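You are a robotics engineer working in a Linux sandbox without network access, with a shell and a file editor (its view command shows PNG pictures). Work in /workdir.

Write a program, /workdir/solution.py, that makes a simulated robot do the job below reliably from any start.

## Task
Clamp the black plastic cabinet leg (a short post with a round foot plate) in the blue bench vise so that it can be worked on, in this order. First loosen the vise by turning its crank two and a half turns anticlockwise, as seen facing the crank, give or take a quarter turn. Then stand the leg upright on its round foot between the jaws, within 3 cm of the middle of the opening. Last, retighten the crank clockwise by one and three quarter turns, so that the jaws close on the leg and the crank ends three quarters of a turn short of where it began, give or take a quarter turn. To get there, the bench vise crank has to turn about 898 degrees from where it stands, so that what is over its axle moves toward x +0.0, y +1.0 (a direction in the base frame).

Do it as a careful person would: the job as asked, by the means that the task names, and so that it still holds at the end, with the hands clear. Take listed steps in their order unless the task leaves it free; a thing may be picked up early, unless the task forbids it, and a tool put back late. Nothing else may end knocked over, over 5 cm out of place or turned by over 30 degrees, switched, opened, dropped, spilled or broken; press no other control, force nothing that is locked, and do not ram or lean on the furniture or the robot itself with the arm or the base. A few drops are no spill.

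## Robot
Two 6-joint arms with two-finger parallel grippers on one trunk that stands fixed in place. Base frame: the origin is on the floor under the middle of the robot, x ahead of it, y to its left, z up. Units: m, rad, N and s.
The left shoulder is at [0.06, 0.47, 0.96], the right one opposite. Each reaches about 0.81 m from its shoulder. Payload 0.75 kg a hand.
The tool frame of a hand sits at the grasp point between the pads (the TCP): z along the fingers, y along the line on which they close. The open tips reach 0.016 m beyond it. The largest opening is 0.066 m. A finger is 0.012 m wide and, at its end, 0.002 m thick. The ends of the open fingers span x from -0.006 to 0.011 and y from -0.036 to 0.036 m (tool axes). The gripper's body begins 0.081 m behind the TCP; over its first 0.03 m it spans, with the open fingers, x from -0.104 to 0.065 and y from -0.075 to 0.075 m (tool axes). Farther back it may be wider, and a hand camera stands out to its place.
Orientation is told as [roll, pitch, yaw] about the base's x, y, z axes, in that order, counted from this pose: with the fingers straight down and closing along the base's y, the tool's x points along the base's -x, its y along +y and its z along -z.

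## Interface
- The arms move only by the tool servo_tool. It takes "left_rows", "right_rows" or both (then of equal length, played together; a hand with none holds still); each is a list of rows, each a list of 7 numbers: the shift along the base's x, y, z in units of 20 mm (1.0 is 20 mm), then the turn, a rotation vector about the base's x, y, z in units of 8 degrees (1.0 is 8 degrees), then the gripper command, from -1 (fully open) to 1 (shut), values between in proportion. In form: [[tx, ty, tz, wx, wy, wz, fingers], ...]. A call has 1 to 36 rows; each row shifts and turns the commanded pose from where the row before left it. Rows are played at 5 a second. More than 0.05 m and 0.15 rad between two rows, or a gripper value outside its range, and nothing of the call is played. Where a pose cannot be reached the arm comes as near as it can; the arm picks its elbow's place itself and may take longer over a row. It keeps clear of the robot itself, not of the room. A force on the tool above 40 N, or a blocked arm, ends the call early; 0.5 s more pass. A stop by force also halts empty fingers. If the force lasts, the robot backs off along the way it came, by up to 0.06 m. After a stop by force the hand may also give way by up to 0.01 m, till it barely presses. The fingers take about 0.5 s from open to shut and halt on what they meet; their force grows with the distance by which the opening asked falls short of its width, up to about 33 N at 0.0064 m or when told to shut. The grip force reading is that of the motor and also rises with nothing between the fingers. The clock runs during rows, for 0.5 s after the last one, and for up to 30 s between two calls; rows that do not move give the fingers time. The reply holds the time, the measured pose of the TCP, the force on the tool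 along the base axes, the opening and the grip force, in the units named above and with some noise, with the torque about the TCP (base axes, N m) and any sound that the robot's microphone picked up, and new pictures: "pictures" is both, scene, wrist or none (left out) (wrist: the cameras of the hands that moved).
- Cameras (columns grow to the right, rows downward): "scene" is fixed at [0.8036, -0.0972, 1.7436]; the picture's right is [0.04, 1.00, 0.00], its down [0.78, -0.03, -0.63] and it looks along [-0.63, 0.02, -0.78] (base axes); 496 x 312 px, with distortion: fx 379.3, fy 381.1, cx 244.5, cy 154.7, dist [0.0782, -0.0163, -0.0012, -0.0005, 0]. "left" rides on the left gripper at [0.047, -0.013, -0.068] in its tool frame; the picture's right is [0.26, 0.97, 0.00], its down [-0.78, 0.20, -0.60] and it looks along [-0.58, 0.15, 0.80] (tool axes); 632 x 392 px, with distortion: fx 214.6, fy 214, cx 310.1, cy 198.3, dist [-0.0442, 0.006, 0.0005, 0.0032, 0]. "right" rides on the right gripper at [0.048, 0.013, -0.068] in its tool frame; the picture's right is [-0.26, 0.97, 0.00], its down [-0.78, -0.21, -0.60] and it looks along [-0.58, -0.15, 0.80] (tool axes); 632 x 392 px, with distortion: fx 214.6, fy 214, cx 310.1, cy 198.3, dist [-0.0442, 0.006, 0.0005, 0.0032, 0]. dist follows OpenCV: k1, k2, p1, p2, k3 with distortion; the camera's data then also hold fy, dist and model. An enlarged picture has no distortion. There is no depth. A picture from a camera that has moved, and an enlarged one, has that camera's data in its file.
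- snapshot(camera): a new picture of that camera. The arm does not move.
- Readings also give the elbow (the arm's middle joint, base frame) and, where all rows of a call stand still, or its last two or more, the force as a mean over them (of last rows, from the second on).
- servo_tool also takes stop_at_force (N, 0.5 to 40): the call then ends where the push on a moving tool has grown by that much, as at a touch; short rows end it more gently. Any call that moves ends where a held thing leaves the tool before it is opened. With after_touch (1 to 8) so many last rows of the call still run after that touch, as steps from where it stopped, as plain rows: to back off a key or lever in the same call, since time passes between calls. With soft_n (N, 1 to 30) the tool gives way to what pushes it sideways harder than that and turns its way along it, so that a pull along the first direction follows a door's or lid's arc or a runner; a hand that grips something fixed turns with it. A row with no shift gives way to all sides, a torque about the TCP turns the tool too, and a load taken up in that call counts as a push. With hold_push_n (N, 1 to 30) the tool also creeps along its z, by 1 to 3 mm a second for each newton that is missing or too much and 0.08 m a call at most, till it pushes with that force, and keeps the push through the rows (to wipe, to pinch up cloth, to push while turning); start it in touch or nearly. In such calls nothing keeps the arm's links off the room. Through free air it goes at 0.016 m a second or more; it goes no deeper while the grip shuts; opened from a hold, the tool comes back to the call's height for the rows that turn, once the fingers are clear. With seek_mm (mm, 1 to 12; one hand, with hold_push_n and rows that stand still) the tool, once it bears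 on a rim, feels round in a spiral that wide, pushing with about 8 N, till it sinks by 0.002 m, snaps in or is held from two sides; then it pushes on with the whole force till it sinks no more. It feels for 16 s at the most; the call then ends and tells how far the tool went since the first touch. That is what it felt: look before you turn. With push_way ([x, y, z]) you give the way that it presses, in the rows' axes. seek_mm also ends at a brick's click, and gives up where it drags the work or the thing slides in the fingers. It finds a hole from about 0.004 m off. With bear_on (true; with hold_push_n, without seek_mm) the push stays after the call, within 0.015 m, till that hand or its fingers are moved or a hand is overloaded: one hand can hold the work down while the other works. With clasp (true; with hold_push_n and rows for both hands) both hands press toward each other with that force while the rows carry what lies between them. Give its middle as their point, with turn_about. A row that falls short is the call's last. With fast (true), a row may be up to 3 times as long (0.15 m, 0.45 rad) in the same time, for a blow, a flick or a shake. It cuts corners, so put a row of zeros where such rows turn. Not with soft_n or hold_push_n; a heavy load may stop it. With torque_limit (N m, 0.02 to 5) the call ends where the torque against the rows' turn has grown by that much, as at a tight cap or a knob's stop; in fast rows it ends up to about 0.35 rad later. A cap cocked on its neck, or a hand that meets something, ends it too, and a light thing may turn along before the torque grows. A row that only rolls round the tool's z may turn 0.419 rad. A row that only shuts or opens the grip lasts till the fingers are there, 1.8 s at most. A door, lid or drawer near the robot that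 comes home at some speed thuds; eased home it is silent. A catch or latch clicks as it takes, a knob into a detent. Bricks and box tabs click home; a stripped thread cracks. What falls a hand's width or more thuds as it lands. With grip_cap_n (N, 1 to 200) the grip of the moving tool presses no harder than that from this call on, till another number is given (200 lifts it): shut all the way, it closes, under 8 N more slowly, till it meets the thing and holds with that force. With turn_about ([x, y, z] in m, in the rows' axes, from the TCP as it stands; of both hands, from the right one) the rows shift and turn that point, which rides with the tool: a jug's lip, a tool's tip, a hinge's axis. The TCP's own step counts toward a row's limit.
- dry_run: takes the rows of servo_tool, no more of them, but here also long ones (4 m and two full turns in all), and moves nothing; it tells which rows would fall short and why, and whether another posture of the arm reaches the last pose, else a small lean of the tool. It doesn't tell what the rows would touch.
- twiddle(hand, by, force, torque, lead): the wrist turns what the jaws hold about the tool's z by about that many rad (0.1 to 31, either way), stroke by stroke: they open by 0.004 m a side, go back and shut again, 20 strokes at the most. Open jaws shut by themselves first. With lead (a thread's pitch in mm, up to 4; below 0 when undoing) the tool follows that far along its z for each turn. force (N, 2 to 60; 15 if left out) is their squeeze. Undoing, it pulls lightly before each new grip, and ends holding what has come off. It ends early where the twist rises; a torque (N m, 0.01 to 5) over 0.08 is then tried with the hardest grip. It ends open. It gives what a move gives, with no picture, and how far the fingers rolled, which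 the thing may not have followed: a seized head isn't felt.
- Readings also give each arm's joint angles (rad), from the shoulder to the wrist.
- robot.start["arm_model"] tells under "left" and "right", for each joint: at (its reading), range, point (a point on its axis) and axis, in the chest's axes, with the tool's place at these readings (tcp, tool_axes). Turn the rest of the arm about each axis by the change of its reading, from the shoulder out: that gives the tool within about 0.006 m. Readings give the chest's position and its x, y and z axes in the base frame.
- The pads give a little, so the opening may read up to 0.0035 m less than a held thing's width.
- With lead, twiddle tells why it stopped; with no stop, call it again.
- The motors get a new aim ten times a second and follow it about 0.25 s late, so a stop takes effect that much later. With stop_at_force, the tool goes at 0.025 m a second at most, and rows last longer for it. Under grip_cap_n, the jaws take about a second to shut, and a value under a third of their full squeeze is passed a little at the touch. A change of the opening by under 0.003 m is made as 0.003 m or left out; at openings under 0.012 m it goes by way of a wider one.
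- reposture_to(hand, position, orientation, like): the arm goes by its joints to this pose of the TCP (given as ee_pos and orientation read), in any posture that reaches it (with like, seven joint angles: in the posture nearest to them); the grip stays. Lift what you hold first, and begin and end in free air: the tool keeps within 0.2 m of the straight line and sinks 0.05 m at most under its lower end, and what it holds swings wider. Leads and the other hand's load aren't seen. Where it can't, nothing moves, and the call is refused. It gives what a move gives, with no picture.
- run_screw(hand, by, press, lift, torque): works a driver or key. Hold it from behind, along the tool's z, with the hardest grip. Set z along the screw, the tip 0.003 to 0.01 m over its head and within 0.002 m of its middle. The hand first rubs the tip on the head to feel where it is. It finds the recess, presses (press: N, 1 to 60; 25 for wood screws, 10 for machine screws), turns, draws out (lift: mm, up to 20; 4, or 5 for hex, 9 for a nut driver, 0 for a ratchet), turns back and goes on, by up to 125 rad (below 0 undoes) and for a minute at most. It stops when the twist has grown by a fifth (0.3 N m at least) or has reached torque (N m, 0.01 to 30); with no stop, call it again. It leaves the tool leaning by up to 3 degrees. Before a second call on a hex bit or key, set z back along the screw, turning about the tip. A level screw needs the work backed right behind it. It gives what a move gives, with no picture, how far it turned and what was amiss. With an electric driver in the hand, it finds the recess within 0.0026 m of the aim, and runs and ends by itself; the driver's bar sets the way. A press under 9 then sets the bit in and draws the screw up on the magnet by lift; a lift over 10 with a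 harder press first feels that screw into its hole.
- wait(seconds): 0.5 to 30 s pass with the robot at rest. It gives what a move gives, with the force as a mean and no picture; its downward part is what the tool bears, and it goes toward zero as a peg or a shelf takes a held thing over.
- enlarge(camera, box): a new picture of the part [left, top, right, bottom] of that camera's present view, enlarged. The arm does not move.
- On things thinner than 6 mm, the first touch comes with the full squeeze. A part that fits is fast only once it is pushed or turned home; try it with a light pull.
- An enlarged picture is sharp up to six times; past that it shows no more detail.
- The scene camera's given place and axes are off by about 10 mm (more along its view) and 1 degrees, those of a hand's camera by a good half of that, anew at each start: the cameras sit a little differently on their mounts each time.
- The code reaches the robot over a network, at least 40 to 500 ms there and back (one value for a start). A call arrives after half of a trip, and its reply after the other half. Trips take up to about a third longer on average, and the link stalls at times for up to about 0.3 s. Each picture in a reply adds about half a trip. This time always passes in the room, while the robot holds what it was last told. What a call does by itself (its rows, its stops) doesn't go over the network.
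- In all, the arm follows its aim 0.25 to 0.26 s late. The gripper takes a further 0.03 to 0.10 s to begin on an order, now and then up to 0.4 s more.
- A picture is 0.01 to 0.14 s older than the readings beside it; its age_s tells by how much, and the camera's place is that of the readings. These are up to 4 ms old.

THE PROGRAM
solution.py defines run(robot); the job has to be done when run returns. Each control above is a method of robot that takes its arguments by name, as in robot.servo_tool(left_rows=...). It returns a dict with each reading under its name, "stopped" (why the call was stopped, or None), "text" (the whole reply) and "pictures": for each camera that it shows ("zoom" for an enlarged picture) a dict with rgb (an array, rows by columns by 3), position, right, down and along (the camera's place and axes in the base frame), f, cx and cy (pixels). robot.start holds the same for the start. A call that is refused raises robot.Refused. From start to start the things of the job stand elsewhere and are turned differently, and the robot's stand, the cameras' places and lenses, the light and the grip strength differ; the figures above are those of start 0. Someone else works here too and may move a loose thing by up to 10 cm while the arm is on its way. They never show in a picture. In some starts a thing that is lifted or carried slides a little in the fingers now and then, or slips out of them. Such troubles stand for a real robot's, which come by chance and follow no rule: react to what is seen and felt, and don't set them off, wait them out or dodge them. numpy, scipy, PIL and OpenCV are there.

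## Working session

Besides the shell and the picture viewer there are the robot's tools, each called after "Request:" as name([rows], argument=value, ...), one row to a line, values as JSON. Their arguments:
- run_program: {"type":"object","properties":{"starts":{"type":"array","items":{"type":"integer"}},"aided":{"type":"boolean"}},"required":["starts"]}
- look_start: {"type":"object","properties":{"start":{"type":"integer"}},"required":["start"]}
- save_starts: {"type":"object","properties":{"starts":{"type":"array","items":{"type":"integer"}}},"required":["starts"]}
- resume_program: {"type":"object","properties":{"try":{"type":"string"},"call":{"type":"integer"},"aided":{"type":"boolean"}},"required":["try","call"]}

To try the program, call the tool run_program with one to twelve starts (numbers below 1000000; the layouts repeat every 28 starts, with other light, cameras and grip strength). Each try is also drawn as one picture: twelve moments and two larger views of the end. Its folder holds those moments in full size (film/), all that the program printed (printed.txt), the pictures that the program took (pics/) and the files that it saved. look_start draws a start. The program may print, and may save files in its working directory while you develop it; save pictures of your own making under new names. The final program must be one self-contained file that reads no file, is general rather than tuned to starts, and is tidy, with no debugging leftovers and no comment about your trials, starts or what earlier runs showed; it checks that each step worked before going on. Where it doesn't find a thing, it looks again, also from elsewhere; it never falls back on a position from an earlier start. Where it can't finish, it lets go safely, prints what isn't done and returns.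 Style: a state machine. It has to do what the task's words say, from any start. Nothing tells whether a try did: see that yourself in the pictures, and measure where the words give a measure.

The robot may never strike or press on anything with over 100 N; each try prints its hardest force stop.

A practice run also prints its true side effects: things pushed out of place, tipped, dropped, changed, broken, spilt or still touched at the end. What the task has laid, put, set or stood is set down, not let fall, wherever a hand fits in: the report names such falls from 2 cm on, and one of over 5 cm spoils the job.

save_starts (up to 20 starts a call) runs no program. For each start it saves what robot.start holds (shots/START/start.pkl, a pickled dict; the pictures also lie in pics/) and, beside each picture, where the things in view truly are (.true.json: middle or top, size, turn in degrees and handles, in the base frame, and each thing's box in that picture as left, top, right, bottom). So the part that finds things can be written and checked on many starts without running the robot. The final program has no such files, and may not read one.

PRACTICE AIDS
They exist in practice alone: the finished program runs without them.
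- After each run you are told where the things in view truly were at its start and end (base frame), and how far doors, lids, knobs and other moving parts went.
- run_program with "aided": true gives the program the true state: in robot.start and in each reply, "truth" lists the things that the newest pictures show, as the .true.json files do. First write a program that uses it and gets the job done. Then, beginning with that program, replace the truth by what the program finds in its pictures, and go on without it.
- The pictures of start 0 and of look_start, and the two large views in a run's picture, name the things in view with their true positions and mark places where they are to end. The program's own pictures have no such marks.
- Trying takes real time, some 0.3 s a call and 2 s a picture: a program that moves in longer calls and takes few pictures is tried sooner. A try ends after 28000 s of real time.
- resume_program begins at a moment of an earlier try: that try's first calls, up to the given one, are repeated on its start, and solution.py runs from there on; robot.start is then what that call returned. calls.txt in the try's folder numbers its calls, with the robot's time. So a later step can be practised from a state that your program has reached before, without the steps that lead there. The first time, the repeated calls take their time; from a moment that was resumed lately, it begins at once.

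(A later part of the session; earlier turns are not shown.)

```bash
cd /workdir; cat dev/p4_job.py; cat dev/hook.py
```

```text
# -------------------------------------------------------------------------------- the job

LOOSE = 898 * DEG            # crank positions, from where the crank began
TIGHT = 270 * DEG
TIGHTEST = 215 * DEG
SAFE_Z = 1.08                # the hand travels above the vise and its crank
FORK = 0.031                 # the opening that pushes the handle without gripping it
ROOMY = 0.046                # the opening that moves freely along it
ROLL = 0.015                 # how far the handle rolls along a pad for each radian
HANDLE_GRIP = 16             # newtons: moderate, since the handle has to turn between the pads
FACET = 45 * DEG             # the turn from one flat of the leg to the next
GRIP_HEIGHT = 0.085          # the middle of the leg's head

Hold = namedtuple("Hold", "foot axis")   # the held leg in the tool frame


class GiveUp(Exception):
    """The job cannot be finished."""


class Job:
    """A state machine: each state is a method that returns the next one, or None at the end."""

    def __init__(self, robot):
        self.robot, self.arm = robot, Arm(robot, "left")
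        self.vise = self.leg = self.hold = self.grasp = self.first_angle = None
        self.placed = self.tightened = False
        self.axle_shift = 0.0

    def run(self):
        visits, state = Counter(), self.calibrate
        while state:
            visits[state] += 1
            note('STATE', state.__name__) #DEV
            if visits[state] > 25:
                raise GiveUp(f"{state.__name__} keeps failing")
            state = state()

    # ---- the vise

    def at_vise(self, x, y, z):
        return self.vise[ORIGIN] + rot(self.vise[YAW] * Z) @ [x, y, z]

    def in_vise(self, point):
        """A point's place from the middle of the opening, on the slide."""
        return (point - self.at_vise(-self.vise[GAP] / 2, 0, SLIDE_TOP)) @ rot(self.vise[YAW] * Z)

    def attitude(self, tilt, heading):
        """The tool axes to ask for so that the fingers truly lean like that."""
        return rot(-self.vise[ERROR]) @ leaning(tilt, heading)

    def watch_vise(self, view, slack, gap_slack=0.002, least=0.5):
        fit = track_vise(view, self.vise, slack, gap_slack)
        dev_vise(fit) #DEV
        if fit.support() > least:
            self.vise = fit.state
        return fit.support() > least

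    def look_toward(self, spot, distance, heading):
        """A picture with the fingers pointing at a spot from as steeply above as they can."""
        for tilt in np.arange(15, 70, 10) * DEG:
            pose = at_least(backed(Pose(spot, leaning(tilt, heading)), distance), SAFE_Z)
            if self.arm.reaches(pose):
                self.arm.travel(pose, SAFE_Z)
                break
        return self.arm.look()

    def scene(self):
        return View(self.robot.snapshot(camera="scene")["pictures"]["scene"])

    def calibrate(self):
        if self.arm.calibrate():
            return self.find_vise
        aim = self.arm.aim
        self.arm.move(Pose(aim.place, rot(20 * DEG * Z) @ aim.axes), pictures="wrist")
        return self.calibrate

    def find_vise(self):
        for guess in self.vise_guesses():
            spot = guess[ORIGIN] + [-0.04, 0, JAW_TOP]
            view = self.look_toward(spot, 0.17, guess[YAW] - 75 * DEG)
            fit = scan_for_vise(view, 3 * DEG, around(spot, 0.15))
            if fit:
                self.vise = fit.state
                if self.watch_vise(view, 0.005, 0.015):
                    return self.read_crank
        raise GiveUp("the vise is nowhere to be seen")

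    def vise_guesses(self):
        for view, sigma in ((self.scene(), DEG), (self.arm.look(), 3 * DEG)):
            fit = scan_for_vise(view, sigma, BENCH_AREA)
            if fit:
                yield fit.state
        for y in (0.3, 0.1, 0.45):
            yield np.r_[0.5, y, BENCH_Z, np.zeros(6)]

    # ---- the crank

    @property
    def turned(self):
        return self.vise[ANGLE] - self.first_angle

    def watch_crank(self, view, slack):
        fit = track_vise(view, self.vise, slack, angle_slack=3 * DEG)
        dev_vise(fit) #DEV
        if fit.support() > 0.5:
            self.vise = fit.state

    def read_crank(self):
        """Measure the crank's angle, from more places if need be, and choose the next step."""
        scores = np.zeros(len(CRANK_ANGLES))
        for side in (0, -0.06, 0.06):
            hub = self.at_vise(CRANK_FACE - self.vise[GAP], side, AXLE_HEIGHT)
            view = self.look_toward(hub - 0.015 * X, 0.145, self.vise[YAW] - 3 * side)
            if not self.watch_vise(view, 0.01):
                continue
            scores += crank_scores(view, self.vise)
            angle = CRANK_ANGLES[scores.argmax()]
            rival = scores[abs(wrap(CRANK_ANGLES - angle)) > 25 * DEG].max()
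            note('crank', round(angle / DEG), float(scores.max()), float(rival)) #DEV
            if scores.max() > rival + 0.15:
                break
        if not scores.any():
            return self.find_vise
        self.vise[ANGLE] += wrap(angle - self.vise[ANGLE])
        self.watch_crank(view, 0.003)
        if self.first_angle is None:
            self.first_angle = self.vise[ANGLE]
        if not self.placed:
            return self.find_leg if abs(self.turned - LOOSE) < 30 * DEG else self.loosen
        if self.tightened and TIGHTEST - 20 * DEG < self.turned < TIGHT + 45 * DEG:
            return self.check_leg
        return self.tighten

    def loosen(self):
        self.tightened = False
        if self.take_handle():
            self.turn_crank(self.first_angle + LOOSE)
        self.leave_handle()
        return self.read_crank

    def tighten(self):
        if self.take_handle() and self.turn_crank(self.first_angle + TIGHT):
            self.tightened = self.snug_crank()
        self.leave_handle()
        return self.read_crank

    def crank_pose(self, angle, y, z):
        """A pose at y and z from the axle, abreast of the handle when the crank has that angle."""
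        x = CRANK_FACE - 0.04 - self.vise[GAP] - SCREW_LEAD * (angle - self.vise[ANGLE]) / TURN
        return Pose(self.at_vise(x, y + self.axle_shift, z + AXLE_HEIGHT),
                    self.attitude(self.crank_tilt, self.vise[YAW]))

    def handle_pose(self, angle, aside=0.0, up=0.0):
        """The pose that has the handle between the pads. At the bottom of the circle only
        the fingertips reach it, since the robot's deck may lie just below."""
        z = max(CRANK_RADIUS * np.cos(angle) + up, 0.014 - CRANK_RADIUS)
        return self.crank_pose(angle, CRANK_RADIUS * np.sin(angle) + aside, z)

    def from_axle(self):
        """The TCP's y and z from the crank's axle."""
        axle = self.at_vise(0, self.axle_shift, AXLE_HEIGHT)
        return ((self.arm.pose.place - axle) @ rot(self.vise[YAW] * Z))[1:]

    def note_angle(self, angle):
        self.vise[GAP] += SCREW_LEAD * (angle - self.vise[ANGLE]) / TURN
        self.vise[ANGLE] = angle

    def holds_handle(self):
        return 0.012 < self.arm.opening < 0.028

    def take_handle(self):
        """Choose a lean that the arm can keep all round the circle, and grip the handle."""
        circle = self.first_angle + LOOSE + np.arange(-24, 1) * 15 * DEG
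        for self.crank_tilt in np.array([35, 42, 28]) * DEG:
            if self.arm.reaches(*[self.handle_pose(angle) for angle in circle]):
                break
        note('crank way', float(self.crank_tilt / DEG)) #DEV
        arm = self.arm
        arm.asked = OPEN
        if not arm.travel(raised(self.handle_pose(self.vise[ANGLE]), 0.04), SAFE_Z):
            return False
        self.watch_crank(arm.look(), 0.005)
        return arm.move(self.handle_pose(self.vise[ANGLE]), 0.01) and self.grip_handle(0)

    def turn_crank(self, target):
        """Turn stroke by stroke: over the top and the bottom the loose fingers push the handle,
        and at the sides they grip it. False if the crank sticks or the handle is lost."""
        idle = 0
        while idle < 3:
            angle = self.vise[ANGLE]
            way, left = np.sign(target - angle), abs(target - angle)
            if left < 6 * DEG:
                return True
            past_level = way * wrap(2 * angle + np.pi) / 2
            regrips = np.array([0, 36, 68] if way * np.sin(angle) > 0 else [0, 47]) * DEG
            ends = regrips[regrips > past_level + 11 * DEG]
            if len(ends) and past_level > -52 * DEG:
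                done = self.grip_stroke(way * min(left, ends[0] - past_level))
            else:
                done = self.push_stroke(way * min(left, 32 * DEG, (-40 * DEG - past_level) % np.pi))
            if not done:
                break
            idle = idle + 1 if way * (self.vise[ANGLE] - angle) < 4 * DEG else 0
        return False

    def push_stroke(self, step):
        arm, angle = self.arm, self.vise[ANGLE]
        side, play = np.sign(step * np.cos(angle)), FORK / 2 - HANDLE_RADIUS
        if arm.asked != FORK:
            arm.grip(ROOMY)
            arm.move(self.handle_pose(angle), 0.012)
            arm.grip(FORK)
        done = arm.follow([self.handle_pose(angle + t * step, side * (play + 0.006))
                           for t in np.linspace(0.1, 1, 6)])
        angles = angle + step / 2 + span(25, 0.5) * DEG
        self.note_angle(angles[abs(CRANK_RADIUS * np.sin(angles) + side * play - self.from_axle()[0]).argmin()])
        dev_crank(self, 'fork') #DEV
        return done

    def grip_handle(self, rise):
        """Take a fresh grip, with room for the handle to roll back between the pads."""
        arm = self.arm
        pose = self.handle_pose(self.vise[ANGLE], up=-0.006 * rise)
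        sag = 0.009 if rise < 0 else 0.0
        arm.grip(ROOMY)
        for _ in range(3):
            aim = raised(pose, sag)
            arm.follow(line(arm.aim, aim, 0.012) + [aim])
            miss = pose.place[2] - arm.pose.place[2]
            if abs(miss) < 0.003:
                break
            sag += miss
        return arm.grip(SHUT, HANDLE_GRIP) and self.holds_handle()

    def grip_stroke(self, step):
        """Raise or lower the gripped handle in short moves, each from where the hand has got to."""
        arm, first = self.arm, self.vise[ANGLE]
        way, side = np.sign(step), np.sign(np.sin(first))
        rise = -way * side

        def track(angle):
            """The y and z of a pad on which the handle rolls."""
            return np.array([CRANK_RADIUS * np.sin(angle),
                             CRANK_RADIUS * np.cos(angle) - side * ROLL * (angle - first)]).T

        if not self.grip_handle(rise):
            return False
        dev_crank(self, 'grip') #DEV
        offset, lead = [0, self.from_axle()[1] - track(first)[1]], 0.014 if rise > 0 else -0.008
        for _ in range(6):
            angle = self.vise[ANGLE]
            left = way * (first + step - angle)
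            if left < 5 * DEG:
                break
            ahead = angle + way * min(left, 15 * DEG)
            y, z = self.from_axle() + track(ahead) - track(angle) + [way * 0.007 * np.cos(ahead), lead]
            z = max(z, 0.007 - CRANK_RADIUS)
            if not (arm.move(self.crank_pose(ahead, y, z), 0.008) and self.holds_handle()):
                self.note_angle((angle + ahead) / 2)
                return False
            lead, angles = z - self.from_axle()[1], ahead + span(25, 0.5) * DEG
            self.note_angle(angles[np.linalg.norm(track(angles) + offset - self.from_axle(), axis=1).argmin()])
            dev_crank(self, 'side') #DEV
        if abs(np.cos(self.vise[ANGLE])) < 0.2:
            self.axle_shift += 0.7 * (self.from_axle()[0] - CRANK_RADIUS * np.sin(self.vise[ANGLE]))
            note('shift', self.axle_shift * 1000) #DEV
        return True

    def snug_crank(self):
        """Turn on in small steps until the jaws press on the leg and the hand falls behind."""
        arm, angle = self.arm, self.vise[ANGLE]
        if not self.grip_handle(np.sign(np.sin(angle))):
            return False
        free_lag = None
        for angle in np.arange(angle - 16 * DEG, self.first_angle + TIGHTEST, -6 * DEG):
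            if not arm.move(self.handle_pose(angle), 0.007):
                break
            dev_crank(self, 'snug') #DEV
            lag = np.linalg.norm(arm.aim.place - arm.pose.place)
            free_lag = free_lag or lag
            if lag > free_lag + 0.006 or np.linalg.norm(arm.reading("wrist_force")) > 30:
                break
        self.note_angle(angle + 10 * DEG)
        return self.holds_handle()

    def leave_handle(self):
        self.arm.grip(ROOMY)
        self.arm.move(raised(self.arm.aim, SAFE_Z - self.arm.aim.place[2]), 0.015)
        self.arm.asked = OPEN

    # ---- the leg

    def standing(self, error):
        return [np.r_[0, 0, BENCH_Z, error, 0, 0]]

    def leg_spots(self):
        """Places worth a close look for the leg."""
        fit = scan_for_leg(self.scene(), self.standing(np.zeros(3)), around(self.vise[ORIGIN] - 0.1 * Y, 0.3))
        if fit:
            yield fit.state[ORIGIN]
        for x, y in ((0, -0.17), (0, -0.33), (-0.05, 0.17)):
            yield self.at_vise(x, y, 0)

    def find_leg(self):
        for spot in self.leg_spots():
            view = self.look_toward(spot + 0.05 * Z, 0.2, self.arm.bearing(spot))
            fit = scan_for_leg(view, self.standing(self.vise[ERROR]), around(spot, 0.15))
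            dev_leg('scan', fit) #DEV
            if fit:
                self.leg = fit.state
                return self.pick_leg
        raise GiveUp("the leg is nowhere to be seen")

    def hand_clears_vise(self, pose, opening):
        shape = moved(vise_shape(self.vise[GAP], self.vise[ANGLE]), rot(self.vise[YAW] * Z), self.vise[ORIGIN])
        points = pose.place + hand_points(opening) @ (rot(self.vise[ERROR]) @ pose.axes).T
        return clearance(points, shape) > 0.008

    def slot_heading(self):
        """A heading at which the hand can stand the leg in the vise, flats toward the jaws."""
        head = self.at_vise(-self.vise[GAP] / 2, 0, SLIDE_TOP + GRIP_HEIGHT)
        for heading in self.vise[YAW] - np.array([90, 45]) * DEG:
            pose = Pose(head, self.attitude(self.tilt, heading))
            if self.arm.reaches(raised(pose, 0.085), pose):
                return heading
        return None

    def grasp_pose(self, heading):
        return Pose(self.leg[ORIGIN] + GRIP_HEIGHT * Z, rot(-self.leg[ERROR]) @ leaning(self.tilt, heading))

    def can_grasp(self, headings):
        poses = [self.grasp_pose(heading) for heading in headings]
        way = [backed(poses[0], 0.11), backed(poses[0], 0.05)] + poses + [raised(p, 0.025) for p in poses]
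        return all(self.hand_clears_vise(p, OPEN) for p in way) and self.arm.reaches(*way)

    def plan_grasp(self):
        """Choose the steepest lean and a heading for taking the leg by its head, if possible
        with room to turn the hand round it."""
        for room in ([0, -FACET / 2, FACET / 2], [0]):
            for self.tilt in np.arange(20, 61, 5) * DEG:
                for heading in self.arm.bearing(self.leg) + np.array([0, -15, 15, -30, 30, -45, -60]) * DEG:
                    if self.can_grasp(heading + np.array(room)):
                        self.heading = self.slot_heading()
                        if self.heading is None:
                            break
                        return heading, len(room) > 1
        raise GiveUp("the leg is out of reach")

    def approach_leg(self, heading, distances):
        """Come nearer picture by picture; False if the leg is no longer there."""
        for distance in distances:
            view = self.arm.look()
            vise = track_vise(view, self.vise, 0.008)
            dev_vise(vise) #DEV
            fit = track_leg(view, [self.leg], [0.008, 0.008, 0.004] + [DEG] * 3 + [0, 0],
                            vise.state if vise.support() > 0.5 else self.vise)
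            dev_leg('near', fit) #DEV
            if fit.support(LEG_PARTS) < 0.55:
                return False
            self.leg = fit.state
            self.arm.settle(backed(self.grasp_pose(heading), distance), 0.002)
        return True

    def narrowest_heading(self, heading):
        """The leg is not quite round, and across its corners it would jam the jaws early.
        Three trial grips tell the heading at which the pads lie on its flats."""
        turns, widths = np.array([0, 1, -1]) * FACET / 3, []
        for turn in turns:
            self.arm.settle(self.grasp_pose(heading + turn), 0.002)
            self.arm.grip(SHUT)
            widths.append(self.arm.opening)
            self.arm.grip(OPEN)
        best = np.angle(-np.exp(1j * turns * TURN / FACET) @ widths) * FACET / TURN
        note('widths', np.array(widths) * 1000, float(best / DEG)) #DEV
        return heading + best

    def pick_leg(self):
        arm = self.arm
        heading, roomy = self.plan_grasp()
        note('grasp', round(self.tilt / DEG), round(heading / DEG), round(self.heading / DEG), roomy) #DEV
        arm.travel(backed(self.grasp_pose(heading), 0.11), SAFE_Z)
        there = self.approach_leg(heading, (0.045, 0, 0))
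        if there and roomy:
            heading = self.narrowest_heading(heading)
            arm.settle(self.grasp_pose(heading), 0.002)
            there = self.approach_leg(heading, [0])
        if not there:
            arm.move(backed(arm.aim, 0.05))
            return self.find_leg
        tcp, axes = arm.pose
        axes = rot(self.leg[ERROR]) @ axes
        self.hold = Hold((self.leg[ORIGIN] - tcp) @ axes, Z @ axes)
        arm.grip(SHUT)
        arm.move(raised(arm.aim, 0.025), 0.007)
        if self.watch_hold(arm.look(), self.vise):
            return self.place_leg
        return self.lost_leg

    def held_leg(self, swing=0.0):
        """The state of the leg in the fingers, if it has swung that far between the pads."""
        tcp, axes = self.arm.pose
        axes = rot(self.vise[ERROR]) @ axes @ rot(swing * Y)
        return np.r_[tcp + axes @ self.hold.foot, self.vise[ERROR], lean_onto(axes @ self.hold.axis)[:2]]

    def watch_hold(self, view, vise=None):
        """See how the leg sits in the fingers now; False if that cannot be made out."""
        if not 0.018 < self.arm.opening < 0.046:
            return False
        guesses = [self.held_leg(swing) for swing in sorted(span(48, 8) * DEG, key=abs)]
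        fit = track_leg(view, guesses, [0.005] * 3 + [0] * 3 + [3 * DEG] * 2, vise)
        dev_leg('held', fit) #DEV
        if fit.support(LEG_PARTS) < 0.45:
            return False
        tcp, axes = self.arm.pose
        axes = rot(self.vise[ERROR]) @ axes
        self.hold = Hold((fit.state[ORIGIN] - tcp) @ axes, leg_axes(fit.state)[:, 2] @ axes)
        return True

    def lost_leg(self):
        self.arm.grip(OPEN)
        self.hold = None
        return self.find_leg

    def carrying_pose(self, foot):
        """The pose that has the held leg upright with its foot there."""
        axes = leaning(self.tilt, self.heading)
        axes = rot(-lean_onto(axes @ self.hold.axis)) @ axes
        return Pose(foot - axes @ self.hold.foot, rot(-self.vise[ERROR]) @ axes)

    def place_leg(self):
        arm = self.arm

        def over_slide(y, height):
            return self.carrying_pose(self.at_vise(-self.vise[GAP] / 2, y, SLIDE_TOP + height))

        top = over_slide(0.04, 0.072)
        x, y, _ = self.in_vise(arm.pose.place)
        for back in np.arange(0, 0.2, 0.02):
            aside = np.sign(y) * max(abs(y) - back, min(abs(y), 0.13))
            spot = np.r_[self.at_vise(x - back - self.vise[GAP] / 2, aside, 0)[:2], top.place[2]]
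            gate = Pose(spot, arm.aim.axes)
            if arm.reaches(raised(gate, 0.04)):
                break
        arm.move(raised(gate, 0.015), 0.015)
        for _ in range(4):
            if arm.pose.place[2] > top.place[2] - 0.005:
                break
            arm.move(raised(arm.aim, top.place[2] - arm.pose.place[2]), 0.01)
        note('gate', float(back), (arm.pose.place - gate.place) * 1000, (arm.aim.place - gate.place) * 1000, dev_foot(self)) #DEV
        if not arm.move(at_least(top, arm.aim.place[2]), 0.02):
            return self.lost_leg
        for y, height in ((0.035, 0.066), (0.025, 0.056), (0.015, 0.034), (0.005, 0.008), (0.003, -0.001)):
            view = arm.look()
            view.cover(leg_builder(view)(self.held_leg()), 3)
            self.watch_vise(view, 0.005, 0.001, 0.4)
            if not self.watch_hold(arm.view(), self.vise):
                return self.lost_leg
            note('foot', self.in_vise(self.held_leg()[ORIGIN]) * 1000, self.held_leg()[LEAN] / DEG, dev_foot(self)) #DEV
            arm.settle(over_slide(y, height), 0.0012 if height > 0 else 0.003, 0.005)
        note('down', self.in_vise(self.held_leg()[ORIGIN]) * 1000, self.held_leg()[LEAN] / DEG, dev_foot(self)) #DEV
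        arm.grip(OPEN)
        self.hold = None
        arm.move(raised(backed(arm.aim, 0.02), 0.04), 0.012)
        return self.check_leg

    def check_leg(self):
        """Look whether the leg stands upright in the middle of the opening."""
        middle = self.at_vise(-self.vise[GAP] / 2, 0, SLIDE_TOP)
        self.placed = False
        for heading in self.vise[YAW] - np.array([80, 50, 20]) * DEG:
            view = self.look_toward(middle + 0.06 * Z, 0.11, heading)
            self.watch_vise(view, 0.008)
            guess = np.r_[self.at_vise(-self.vise[GAP] / 2, 0, SLIDE_TOP), self.vise[ERROR], 0, 0]
            fit = track_leg(view, [guess], [0.003, 0.01, 0.001] + [0] * 3 + [2 * DEG] * 2, self.vise)
            dev_leg('check', fit) #DEV
            if (fit.support(LEG_PARTS) > 0.55 and np.linalg.norm(fit.state[LEAN]) < 6 * DEG
                    and np.linalg.norm(self.in_vise(fit.state[ORIGIN])) < 0.025):
                self.placed = True
                break
        return None if self.placed and self.tightened else self.read_crank


def run(robot):
    job = Job(robot)
    try:
        job.run()
        print("Done: the leg is clamped upright in the vise.")
    except GiveUp as reason:
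        print(f"Not finished: {reason}.")


# ---- DEV ONLY
import pickle as _pk
LOG = []
OUT = []
def tr(rep, name):
    for t in rep.get('truth', []):
        if t['name'] == name: return t
def note(*a):
    s = ' '.join(np.array2string(x, precision=1, suppress_small=True) if isinstance(x, np.ndarray) else f'{x:.2f}' if isinstance(x, float) else str(x) for x in a)
    OUT.append(f'[{len(LOG)-1}] ' + s)
TRUE = {}
def dev_vise(f):
    O = TRUE.get('O', 0)
    note(' vise', (f.state[:3] - O) * 1000, f.state[3:6] / DEG, 'yaw', float(f.state[6] / DEG), 'gap', float(f.state[GAP] * 1000), 'ang', round(f.state[ANGLE] / DEG), 'sup', float(f.support()), len(f.hits))
def last_truth(name):
    for r in LOG[::-1]:
        if 'truth' in r: return tr(r, name)
def dev_leg(what, f):
    l = last_truth('cabinet leg')
    if f is None: return note(' leg', what, None, l and (l['centre'], l['tilt']))
    c = f.state[:3] + leg_axes(f.state)[:, 2] * 0.0475
    note(' leg', what, (c - (l['centre'] if l else 0)) * 1000, 'e', f.state[3:6] / DEG, 'lean', f.state[6:8] / DEG, 'sup', float(f.support(LEG_PARTS)), int(np.isin(f.part, LEG_PARTS).sum()), l and (l['centre'], l['tilt']))
def dev_foot(job):
    l = last_truth('cabinet leg')
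    return l and f"true {((np.array(l['centre']) - TRUE['O'] - [-0.029, 0, 0.1075]) * 1000).round(1)} tilt {l['tilt']} yaw {l['yaw']%45} w {job.arm.opening*1000:.1f} F {job.arm.reading('wrist_force').round()}"
def dev_crank(job, what):
    arm = job.arm; c = tr(arm.reply, 'bench vise crank')
    note('  ', what, 'est', round(job.vise[ANGLE] / DEG), 'true', c and round(3378 - c['now'] - 138), 'h-p', c and ((np.array(c['handles'][0]) - arm.pose.place) * 1000).round(), 'lag', ((arm.pose.place - arm.aim.place) * 1000).round(),
         'F', arm.reading('wrist_force').round(), 'w', arm.opening * 1000)
class Spy:
    def __init__(s, r):
        s._r = r; s.start = r.start; s.Refused = r.Refused; LOG.append(dict(r.start, call='start'))
        t = tr(r.start, 'bench vise throat')
        if t: TRUE['O'] = np.array(t['top']) + [0.0495, 0, -0.06]
    def __getattr__(s, n):
        f = getattr(s._r, n)
        def g(**k):
            r = f(**k); LOG.append(dict(r, call=n, args=k))
            if n == 'servo_tool' and (r['stopped'] or 'out of reach' in r['text']):
                note('!!', [l for l in r['text'].split('\n') if 'out of reach' in l or 'stopped' in l])
            return r
        return g
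_run = run
def run(robot):
    import traceback
    try:
        _run(Spy(robot))
    except Exception:
        OUT.append(traceback.format_exc()); print(traceback.format_exc()[-600:])
    finally:
        open('out.txt', 'w').write('\n'.join(OUT) + '\n'); _pk.dump(LOG, open('log.pkl', 'wb'))
```

```bash
cd /workdir; for f in show.sh cr.sh cs.py t8.py t5.py t6.py t4.py t1.py dbg.py; do echo "--- $f"; cat dev/$f; done; ls; ls runs 2>/dev/null | tail -20; dev/mk.sh dev
```

```text
--- show.sh
#!/bin/bash
# show.sh run-prefix regex
for d in /workdir/runs/$1*; do echo "== $(basename $d) $(tail -1 $d/printed.txt)"; grep -E "$2" $d/out.txt | cut -c1-${3:-170}; done
--- cr.sh
#!/bin/bash
grep -E "grip est|side|fork|snug|!!|shift" /workdir/runs/$1/out.txt | sed -E 's/ +/ /g; s/\. / /g; s/\.\]/]/g; s/est //; s/true //' | cut -c1-100
--- cs.py
# crank statistics per run
import sys,re,glob,numpy as np
for d in sorted(glob.glob('/workdir/runs/'+sys.argv[1]+'*')):
    R=[]; t=open(d+'/out.txt').read()
    for l in t.split('\n'):
        m=re.match(r'\[(\d+)\]\s+(side|fork|grip|snug) est (\S+) true (\S+) h-p \[(.*?)\] lag \[(.*?)\] F \[(.*?)\]',l)
        if m: R.append((m[2],int(m[3])-int(m[4]),*map(float,(m[5]+' '+m[6]+' '+m[7]).replace('-',' -').split()),int(m[4])))
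    if not R: continue
    k=np.array([r[0] for r in R]); A=np.array([r[1:] for r in R]); F=np.linalg.norm(A[:,7:10],axis=1); n=k!='snug'
    sh=re.findall(r'shift (\S+)',t); top=np.argsort(-F*n)[:3]
    print(d.split('/')[-1],'err',A[n,0].min(),A[n,0].max(),'hz side',A[k=='side',3].min(),A[k=='side',3].max(),'fork',A[k=='fork',3].min(),A[k=='fork',3].max(),'F',[(k[i][0],int(A[i,-1]%360),round(F[i])) for i in top],'snug',A[~n,-1].astype(int),F[~n].round()[-1:],'shift',sh[:1],sh[-1:],'!!',t.count('!! [\'stopped')+t.count('!! ["stopped'),'reads',t.count('STATE read_crank'),'views',len(re.findall(r'\] crank -?\d',t)))
--- t8.py
from dbg import *
import os,re
for run in sorted(glob.glob('runs/'+sys.argv[1]+'*')):
  if not os.path.exists(run+'/log.pkl'): continue
  L=pickle.load(open(f'{run}/log.pkl','rb')); out=[]
  for i,r in enumerate(L):
    if r.get('call')=='servo_tool' and ('out of reach' in r['text'] or (len(sys.argv)>2 and r['stopped'])):
        rows=np.array(r['args'].get('left_rows',[[0]*7]))
        print(run[5:],i,len(rows),(rows[:,:3].sum(0)*20).round(),np.degrees(r['left_joint angles']).round(),(np.array(r['left_ee_pos'])*1000).round(),[l[:330] for l in r['text'].split('\n') if 'out of reach' in l or 'stopped' in l])
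--- t5.py
from dbg import *
L=pickle.load(open(f'runs/{sys.argv[1]}/log.pkl','rb'))
for a in sys.argv[2:]:
  a,b=map(int,a.split('-'))
  for i in range(a,b+1):
    r=L[i]; c=tr(r,'bench vise crank')
    if 'left_ee_pos' not in r: continue
    print(i,r['call'][:5],len(r['args'].get('left_rows',[])),'p',(np.array(r['left_ee_pos'])*1000).round(),'o',np.degrees(r['left_orientation']).round(1),'F',np.round(r['left_wrist_force']),'T',np.round(r['left_torque'],1),'w',round(r['left_gripper_width']*1000,1),c and (round(3378-c['now']-138),(np.array(c['handles'][0])*1000).round()),np.degrees(r['left_joint angles']).round() if len(sys.argv)<4 else '')
  print()
--- t6.py
from dbg import *
for run in sys.argv[1:]:
  L=pickle.load(open(f'runs/{run}/log.pkl','rb')); O=np.array(tr(L[0],'bench vise throat')['top'])+[0.0495,0,-0.06]
  last=None; print(run); top=False
  for i,r in enumerate(L):
    c=tr(r,'bench vise crank'); l=tr(r,'cabinet leg')
    if not c or not l or 'left_ee_pos' not in r: continue
    a=round(3378-c['now']-138); top=top or a>740
    if not top or a>770: continue
    if last is None or abs(a-last)>3:
        print('  ',i,a,((np.array(l['centre'])-O)*1000).round(1),l['tilt'],l.get('yaw'),l['size'],np.round(r['left_wrist_force']),r['stopped'] and 'STOP'); last=a
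--- t4.py
from t1 import *
L=pickle.load(open('runs/016_start6/log.pkl','rb'))
m,_=mnt(L[0]); O=np.array(tr(L[0],'bench vise throat')['top'])+[0.0495,0,-0.06]
ims=[]
for i in (8,85,210,282):
    v=handview(L[i],m); c=tr(L[i],'bench vise crank')
    g=np.r_[O,np.array([1.7,1,3])*DEG,2.3*DEG,0.0988-c['now']/60000,(3378-138-c['now'])*DEG]
    f=track_vise(v,g,0.01)
    ims.append(draw(V,v,vise_builder(v)(f.state),1.1))
mont(ims,2)
--- t1.py
from dbg import *
import types,time
V=types.ModuleType('V'); exec(open('dev/p1_vision.py').read()+open('dev/p2_find.py').read(),V.__dict__); globals().update({k:v for k,v in V.__dict__.items() if k[0]!='_'})
from base import rot_of
def handview(r,mount,h='left'):
    v=View(r['pictures'][h]); R=rot_of(r[h+'_orientation']); p=np.array(r[h+'_ee_pos'])
    v.axes=R@mount.axes; v.place=p+R@mount.place; v.pivot=p
    v.cover(moved(finger_shape(r[h+'_gripper_width']),mount.axes.T,-mount.axes.T@mount.place),3); return v
def mnt(s,h='left'): return fit_mount(View(s['pictures'][h]),np.array(s[h+'_ee_pos']),rot_of(s[h+'_orientation']),s[h+'_gripper_width'])
def fmt(f,O): return 'None' if f is None else f"{((f.state[:3]-O)*1000).round(0)} e{np.degrees(f.state[3:6]).round(1)} yaw {np.degrees(f.state[6]):.1f} gap {f.state[7]*1000:.1f} sup {f.support(least=90):.2f} n {len(f.hits)}"
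if __name__=='__main__':
  for i in range(int(sys.argv[1]),int(sys.argv[2])):
    s=shot(i); O=np.array(tr(s,'bench vise throat')['top'])+[0.0495,0,-0.06]; t=time.time()
    m,sup=mnt(s); f1=scan_for_vise(View(s['pictures']['scene']),1*DEG); f2=scan_for_vise(handview(s,m),3*DEG)
    print(i,fmt(f1,O),'|',fmt(f2,O),round(time.time()-t))
--- dbg.py
import sys,pickle,json,glob; sys.path.insert(0,'/workdir/dev')
import numpy as np,cv2
np.set_printoptions(suppress=True,linewidth=200)
def tr(rep,name):
    for t in rep.get('truth',[]):
        if t['name']==name: return t
def shot(i):
    s=pickle.load(open(f'/workdir/shots/{i}/start.pkl','rb')); s['truth']=json.load(open(f'/workdir/shots/{i}/pics/000_scene.true.json'))['things']; return s
def draw(V,view,shape,z=1,txt=''):
    im=cv2.resize(view.colour[...,::-1].clip(0,255).astype(np.uint8),None,fx=z,fy=z,interpolation=cv2.INTER_CUBIC)
    fr=cv2.resize(view.free,None,fx=z,fy=z)<0.5; im[fr]=im[fr]*0.6+np.array([40,0,40])
    if shape:
        o=V.Outline(view,shape,3)
        for u,l in zip(o.pixels,o.inner): cv2.circle(im,tuple(np.round((u+.5)*z-.5).astype(int).tolist()),1 if z>1.5 else 0,{'blue':(0,0,255),'dark':(0,255,255)}.get(l,(0,255,0)),-1)
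    cv2.putText(im,txt,(4,im.shape[0]-8),0,0.5,(0,255,0),1)
    return im
def mont(ims,n,out='/workdir/v/a.png',f=1):
    h=max(i.shape[0] for i in ims); w=max(i.shape[1] for i in ims); T=[]
    for i in ims:
        t=np.zeros((h,w,3),np.uint8); t[:i.shape[0],:i.shape[1]]=i; T.append(t)
    while len(T)%n: T.append(np.zeros((h,w,3),np.uint8))
    cv2.imwrite(out,cv2.resize(np.vstack([np.hstack(T[i:i+n]) for i in range(0,len(T),n)]),None,fx=f,fy=f,interpolation=cv2.INTER_AREA))
dev
pics
runs
shots
solution.py
start0
v
013_start12
013_start17
013_start2
013_start26
013_start27
013_start6
014_start12
014_start17
014_start27
014_start6
015_start27
015_start6
016_start27
016_start41
016_start42
016_start6
017_start27
017_start43
017_start44
017_start6
1170 solution.py
```

Request:
run_program(starts=[27,6,45,46,47,48], aided=true)

```text
start 27: the program ran to its end; ended at 606 s after 402 calls; force stops 0; side effects: none; picture: runs/018_start27/film.png
truly, at the start (base frame, m): bench vise crank middle [0.313, 0.222, 0.899], turned to 3378.0 degrees (shut 0.0, open 4200.0); cabinet leg middle [0.48, 0.139, 0.927], turned -5.0 degrees; bench vise throat top [0.48, 0.25, 0.94], turned -90.0 degrees; staple gun lever middle [0.492, -0.325, 1.006], turned to -0.0 degrees (shut 0.0, open 19.0); bench vise jaw middle [0.456, 0.25, 0.953], slid to 0.0563 (shut 0.0, open 0.07); staple gun middle [0.49, -0.34, 0.932], turned -98.0 degrees
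truly, at the end (base frame, m): bench vise crank middle [0.309, 0.29, 0.919], turned to 3134.3 degrees (shut 0.0, open 4200.0); cabinet leg middle [0.506, 0.253, 0.988], turned -23.0 degrees; bench vise throat top [0.48, 0.25, 0.94], turned -90.0 degrees; bench vise jaw middle [0.452, 0.25, 0.953], slid to 0.0522 (shut 0.0, open 0.07); staple gun lever middle [0.492, -0.325, 1.006], turned to -0.0 degrees (shut 0.0, open 19.0); staple gun middle [0.49, -0.34, 0.932], turned -98.0 degrees; pine door blank middle [0.87, 0.28, 0.907], turned -92.0 degrees; white door blank middle [0.87, 0.28, 0.889], turned -86.0 degrees; laser measure switch middle [0.663, -0.074, 0.912], slid to 0.0 (shut 0.0, open 0.014)
truly, parts that move: bench vise crank turns from 0 (shut) to 4200 (open) degrees: 3378 at the start, 2481 to 3379.2 on the way, 3134.3 at the end; staple gun lever turns from 0 (shut) to 19 (open) degrees: -0 at the start, -0 to -0 on the way, -0 at the end; bench vise jaw slides from 0 (shut) to 70 (open) mm: 56.3 at the start, 41.3 to 56.3 on the way, 52.2 at the end; laser measure switch slides from 0 (shut) to 14 (open) mm: 0 at the start, 0 to 0 on the way, 0 at the end; laser measure measure key slides from 0 (shut) to 3 (open) mm: -0 at the start, -0 to -0 on the way, -0 at the end; line laser switch slides from 0 (shut) to 14 (open) mm: -0 at the start, -0 to -0 on the way, -0 at the end; hinge borer feed lever turns from 0 (shut) to 60 (open) degrees: -0 at the start, -0 to -0 on the way, -0 at the end
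Done: the leg is clamped upright in the vise.

start 6: the program ran to its end; ended at 437 s after 295 calls; force stops 0; side effects: none; picture: runs/018_start6/film.png
truly, at the start (base frame, m): bench vise crank middle [0.213, 0.222, 0.899], turned to 3378.0 degrees (shut 0.0, open 4200.0); cabinet leg middle [0.372, 0.054, 0.927], turned -15.0 degrees; bench vise throat top [0.38, 0.25, 0.94], turned -90.0 degrees; staple gun lever middle [0.392, -0.325, 1.006], turned to -0.0 degrees (shut 0.0, open 19.0); bench vise jaw middle [0.356, 0.25, 0.953], slid to 0.0563 (shut 0.0, open 0.07); staple gun middle [0.39, -0.34, 0.932], turned -98.0 degrees; brad nailer trigger middle [0.52, -0.678, 0.91], slid to -0.0 (shut 0.0, open 0.008); brad nailer middle [0.549, -0.692, 0.91], turned -90.0 degrees; stud finder switch middle [0.613, -0.365, 0.916], slid to 0.0 (shut 0.0, open 0.014); brad box middle [0.64, -0.54, 0.894], turned -100.0 degrees; stud finder middle [0.64, -0.37, 0.896], turned -100.0 degrees
truly, at the end (base frame, m): bench vise crank middle [0.209, 0.29, 0.918], turned to 3133.3 degrees (shut 0.0, open 4200.0); cabinet leg middle [0.406, 0.251, 0.988], turned -67.0 degrees; bench vise jaw middle [0.352, 0.25, 0.953], slid to 0.0522 (shut 0.0, open 0.07); staple gun lever middle [0.392, -0.325, 1.006], turned to -0.0 degrees (shut 0.0, open 19.0); staple gun middle [0.39, -0.34, 0.932], turned -98.0 degrees; brad nailer trigger middle [0.52, -0.678, 0.91], slid to -0.0 (shut 0.0, open 0.008); brad nailer middle [0.549, -0.692, 0.91], turned -90.0 degrees; stud finder switch middle [0.613, -0.365, 0.916], slid to 0.0 (shut 0.0, open 0.014); pine door blank middle [0.77, 0.28, 0.907], turned -92.0 degrees; laser measure switch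 middle [0.563, -0.051, 0.912], slid to 0.0 (shut 0.0, open 0.014); white door blank middle [0.77, 0.28, 0.889], turned -86.0 degrees; brad box middle [0.64, -0.54, 0.894], turned -100.0 degrees; stud finder middle [0.64, -0.37, 0.896], turned -100.0 degrees
truly, parts that move: bench vise crank turns from 0 (shut) to 4200 (open) degrees: 3378 at the start, 2479.2 to 3378.3 on the way, 3133.3 at the end; staple gun lever turns from 0 (shut) to 19 (open) degrees: -0 at the start, -0 to -0 on the way, -0 at the end; bench vise jaw slides from 0 (shut) to 70 (open) mm: 56.3 at the start, 41.3 to 56.3 on the way, 52.2 at the end; brad nailer trigger slides from 0 (shut) to 8 (open) mm: -0 at the start, -0 to -0 on the way, -0 at the end; stud finder switch slides from 0 (shut) to 14 (open) mm: 0 at the start, 0 to 0 on the way, 0 at the end; laser measure switch slides from 0 (shut) to 14 (open) mm: 0 at the start, 0 to 0 on the way, 0 at the end; laser measure measure key slides from 0 (shut) to 3 (open) mm: -0 at the start, -0 to -0 on the way, -0 at the end; line laser switch slides from 0 (shut) to 14 (open) mm: -0 at the start, -0 to -0 on the way, -0 at the end
Done: the leg is clamped upright in the vise.

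start 45: the program ran to its end; ended at 576 s after 304 calls; force stops 0; side effects: none; picture: runs/018_start45/film.png
truly, at the start (base frame, m): bench vise crank middle [0.363, 0.172, 0.899], turned to 3378.0 degrees (shut 0.0, open 4200.0); cabinet leg middle [0.525, -0.064, 0.927], turned 86.0 degrees; bench vise throat top [0.53, 0.2, 0.94], turned -90.0 degrees; staple gun lever middle [0.542, -0.375, 1.006], turned to -0.0 degrees (shut 0.0, open 19.0); bench vise jaw middle [0.506, 0.2, 0.953], slid to 0.0563 (shut 0.0, open 0.07); staple gun middle [0.54, -0.39, 0.932], turned -98.0 degrees
truly, at the end (base frame, m): bench vise crank middle [0.359, 0.241, 0.922], turned to 3138.3 degrees (shut 0.0, open 4200.0); cabinet leg middle [0.556, 0.204, 0.988], turned 67.0 degrees; bench vise jaw middle [0.502, 0.2, 0.953], slid to 0.0523 (shut 0.0, open 0.07); staple gun lever middle [0.542, -0.375, 1.006], turned to -0.0 degrees (shut 0.0, open 19.0); staple gun middle [0.54, -0.39, 0.932], turned -98.0 degrees; pine door blank middle [0.92, 0.23, 0.907], turned -92.0 degrees; white door blank middle [0.92, 0.23, 0.889], turned -86.0 degrees
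truly, parts that move: bench vise crank turns from 0 (shut) to 4200 (open) degrees: 3378 at the start, 2481.3 to 3378.8 on the way, 3138.3 at the end; staple gun lever turns from 0 (shut) to 19 (open) degrees: -0 at the start, -0 to -0 on the way, -0 at the end; bench vise jaw slides from 0 (shut) to 70 (open) mm: 56.3 at the start, 41.4 to 56.3 on the way, 52.3 at the end; hinge borer feed lever turns from 0 (shut) to 60 (open) degrees: -0 at the start, -0 to -0 on the way, -0 at the end; hinge borer quill slides from 0 (shut) to 60 (open) mm: -0 at the start, -0 to -0 on the way, -0 at the end; laser measure switch slides from 0 (shut) to 14 (open) mm: 0 at the start, 0 to 0 on the way, 0 at the end; laser measure measure key slides from 0 (shut) to 3 (open) mm: -0 at the start, -0 to -0 on the way, -0 at the end; line laser switch slides from 0 (shut) to 14 (open) mm: -0 at the start, -0 to -0 on the way, -0 at the end
Done: the leg is clamped upright in the vise.

start 46: the program ran to its end; ended at 470 s after 303 calls; force stops 0; side effects: none; picture: runs/018_start46/film.png
truly, at the start (base frame, m): bench vise crank middle [0.363, 0.172, 0.899], turned to 3378.0 degrees (shut 0.0, open 4200.0); cabinet leg middle [0.561, -0.023, 0.927], turned -24.0 degrees; bench vise throat top [0.53, 0.2, 0.94], turned -90.0 degrees; staple gun lever middle [0.542, -0.375, 1.006], turned to -0.0 degrees (shut 0.0, open 19.0); staple gun middle [0.54, -0.39, 0.932], turned -98.0 degrees; bench vise jaw middle [0.506, 0.2, 0.953], slid to 0.0563 (shut 0.0, open 0.07)
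truly, at the end (base frame, m): bench vise crank middle [0.359, 0.241, 0.921], turned to 3137.2 degrees (shut 0.0, open 4200.0); cabinet leg middle [0.556, 0.202, 0.988], turned -67.0 degrees; bench vise jaw middle [0.502, 0.2, 0.953], slid to 0.0523 (shut 0.0, open 0.07); staple gun lever middle [0.542, -0.375, 1.006], turned to -0.0 degrees (shut 0.0, open 19.0); staple gun middle [0.54, -0.39, 0.932], turned -98.0 degrees; pine door blank middle [0.92, 0.23, 0.907], turned -92.0 degrees; white door blank middle [0.92, 0.23, 0.889], turned -86.0 degrees
truly, parts that move: bench vise crank turns from 0 (shut) to 4200 (open) degrees: 3378 at the start, 2475.1 to 3380 on the way, 3137.2 at the end; staple gun lever turns from 0 (shut) to 19 (open) degrees: -0 at the start, -0 to -0 on the way, -0 at the end; bench vise jaw slides from 0 (shut) to 70 (open) mm: 56.3 at the start, 41.3 to 56.3 on the way, 52.3 at the end; hinge borer feed lever turns from 0 (shut) to 60 (open) degrees: -0 at the start, -0 to -0 on the way, -0 at the end; hinge borer switch slides from 0 (shut) to 14 (open) mm: -0 at the start, -0 to -0 on the way, -0 at the end; laser measure switch slides from 0 (shut) to 14 (open) mm: 0 at the start, 0 to 0 on the way, 0 at the end; line laser switch slides from 0 (shut) to 14 (open) mm: -0 at the start, -0 to -0 on the way, -0 at the end; laser measure measure key slides from 0 (shut) to 3 (open) mm: -0 at the start, -0 to -0 on the way, -0 at the end
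Done: the leg is clamped upright in the vise.

start 47: the program ran to its end; ended at 550 s after 292 calls; force stops 0; side effects: none; picture: runs/018_start47/film.png
truly, at the start (base frame, m): bench vise crank middle [0.313, 0.172, 0.899], turned to 3378.0 degrees (shut 0.0, open 4200.0); cabinet leg middle [0.485, 0.067, 0.927], turned 76.0 degrees; bench vise throat top [0.48, 0.2, 0.94], turned -90.0 degrees; staple gun lever middle [0.492, -0.375, 1.006], turned to -0.0 degrees (shut 0.0, open 19.0); bench vise jaw middle [0.456, 0.2, 0.953], slid to 0.0563 (shut 0.0, open 0.07); staple gun middle [0.49, -0.39, 0.932], turned -98.0 degrees
truly, at the end (base frame, m): bench vise crank middle [0.309, 0.241, 0.92], turned to 3136.1 degrees (shut 0.0, open 4200.0); cabinet leg middle [0.506, 0.203, 0.988], turned 67.0 degrees; bench vise throat top [0.48, 0.2, 0.94], turned -90.0 degrees; bench vise jaw middle [0.452, 0.2, 0.953], slid to 0.0523 (shut 0.0, open 0.07); staple gun lever middle [0.492, -0.375, 1.006], turned to -0.0 degrees (shut 0.0, open 19.0); staple gun middle [0.49, -0.39, 0.932], turned -98.0 degrees; laser measure switch middle [0.663, -0.026, 0.912], slid to 0.0 (shut 0.0, open 0.014); laser measure measure key middle [0.688, -0.05, 0.911], slid to -0.0 (shut 0.0, open 0.003); laser measure middle [0.7, -0.038, 0.894], turned -90.0 degrees; pine door blank middle [0.87, 0.23, 0.907], turned -92.0 degrees; white door blank middle [0.87, 0.23, 0.889], turned -86.0 degrees
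truly, parts that move: bench vise crank turns from 0 (shut) to 4200 (open) degrees: 3378 at the start, 2474.8 to 3379.2 on the way, 3136.1 at the end; staple gun lever turns from 0 (shut) to 19 (open) degrees: -0 at the start, -0 to -0 on the way, -0 at the end; bench vise jaw slides from 0 (shut) to 70 (open) mm: 56.3 at the start, 41.2 to 56.3 on the way, 52.3 at the end; laser measure switch slides from 0 (shut) to 14 (open) mm: 0 at the start, 0 to 0 on the way, 0 at the end; laser measure measure key slides from 0 (shut) to 3 (open) mm: -0 at the start, -0 to -0 on the way, -0 at the end; line laser switch slides from 0 (shut) to 14 (open) mm: -0 at the start, -0 to -0 on the way, -0 at the end; hinge borer feed lever turns from 0 (shut) to 60 (open) degrees: -0 at the start, -0 to -0 on the way, -0 at the end
Done: the leg is clamped upright in the vise.

start 48: the program ran to its end; ended at 576 s after 294 calls; force stops 0; side effects: none; picture: runs/018_start48/film.png
truly, at the start (base frame, m): bench vise crank middle [0.313, 0.172, 0.899], turned to 3378.0 degrees (shut 0.0, open 4200.0); cabinet leg middle [0.475, -0.042, 0.927], turned -117.0 degrees; bench vise throat top [0.48, 0.2, 0.94], turned -90.0 degrees; staple gun lever middle [0.492, -0.375, 1.006], turned to -0.0 degrees (shut 0.0, open 19.0); staple gun middle [0.49, -0.39, 0.932], turned -98.0 degrees; bench vise jaw middle [0.456, 0.2, 0.953], slid to 0.0563 (shut 0.0, open 0.07)
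truly, at the end (base frame, m): bench vise crank middle [0.309, 0.241, 0.92], turned to 3136.6 degrees (shut 0.0, open 4200.0); cabinet leg middle [0.506, 0.203, 0.988], turned -157.0 degrees; bench vise throat top [0.48, 0.2, 0.94], turned -90.0 degrees; bench vise jaw middle [0.452, 0.2, 0.953], slid to 0.0523 (shut 0.0, open 0.07); staple gun lever middle [0.492, -0.375, 1.006], turned to -0.0 degrees (shut 0.0, open 19.0); staple gun middle [0.49, -0.39, 0.932], turned -98.0 degrees; pine door blank middle [0.87, 0.23, 0.907], turned -92.0 degrees; white door blank middle [0.87, 0.23, 0.889], turned -86.0 degrees
truly, parts that move: bench vise crank turns from 0 (shut) to 4200 (open) degrees: 3378 at the start, 2476.9 to 3378.7 on the way, 3136.6 at the end; staple gun lever turns from 0 (shut) to 19 (open) degrees: -0 at the start, -0 to -0 on the way, -0 at the end; bench vise jaw slides from 0 (shut) to 70 (open) mm: 56.3 at the start, 41.3 to 56.3 on the way, 52.3 at the end; hinge borer quill slides from 0 (shut) to 60 (open) mm: -0 at the start, -0 to -0 on the way, -0 at the end; laser measure switch slides from 0 (shut) to 14 (open) mm: 0 at the start, 0 to 0 on the way, 0 at the end; laser measure measure key slides from 0 (shut) to 3 (open) mm: -0 at the start, -0 to -0 on the way, -0 at the end; line laser switch slides from 0 (shut) to 14 (open) mm: -0 at the start, -0 to -0 on the way, -0 at the end; stud finder switch slides from 0 (shut) to 14 (open) mm: 0 at the start, 0 to 0 on the way, 0 at the end
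Done: the leg is clamped upright in the vise.
```

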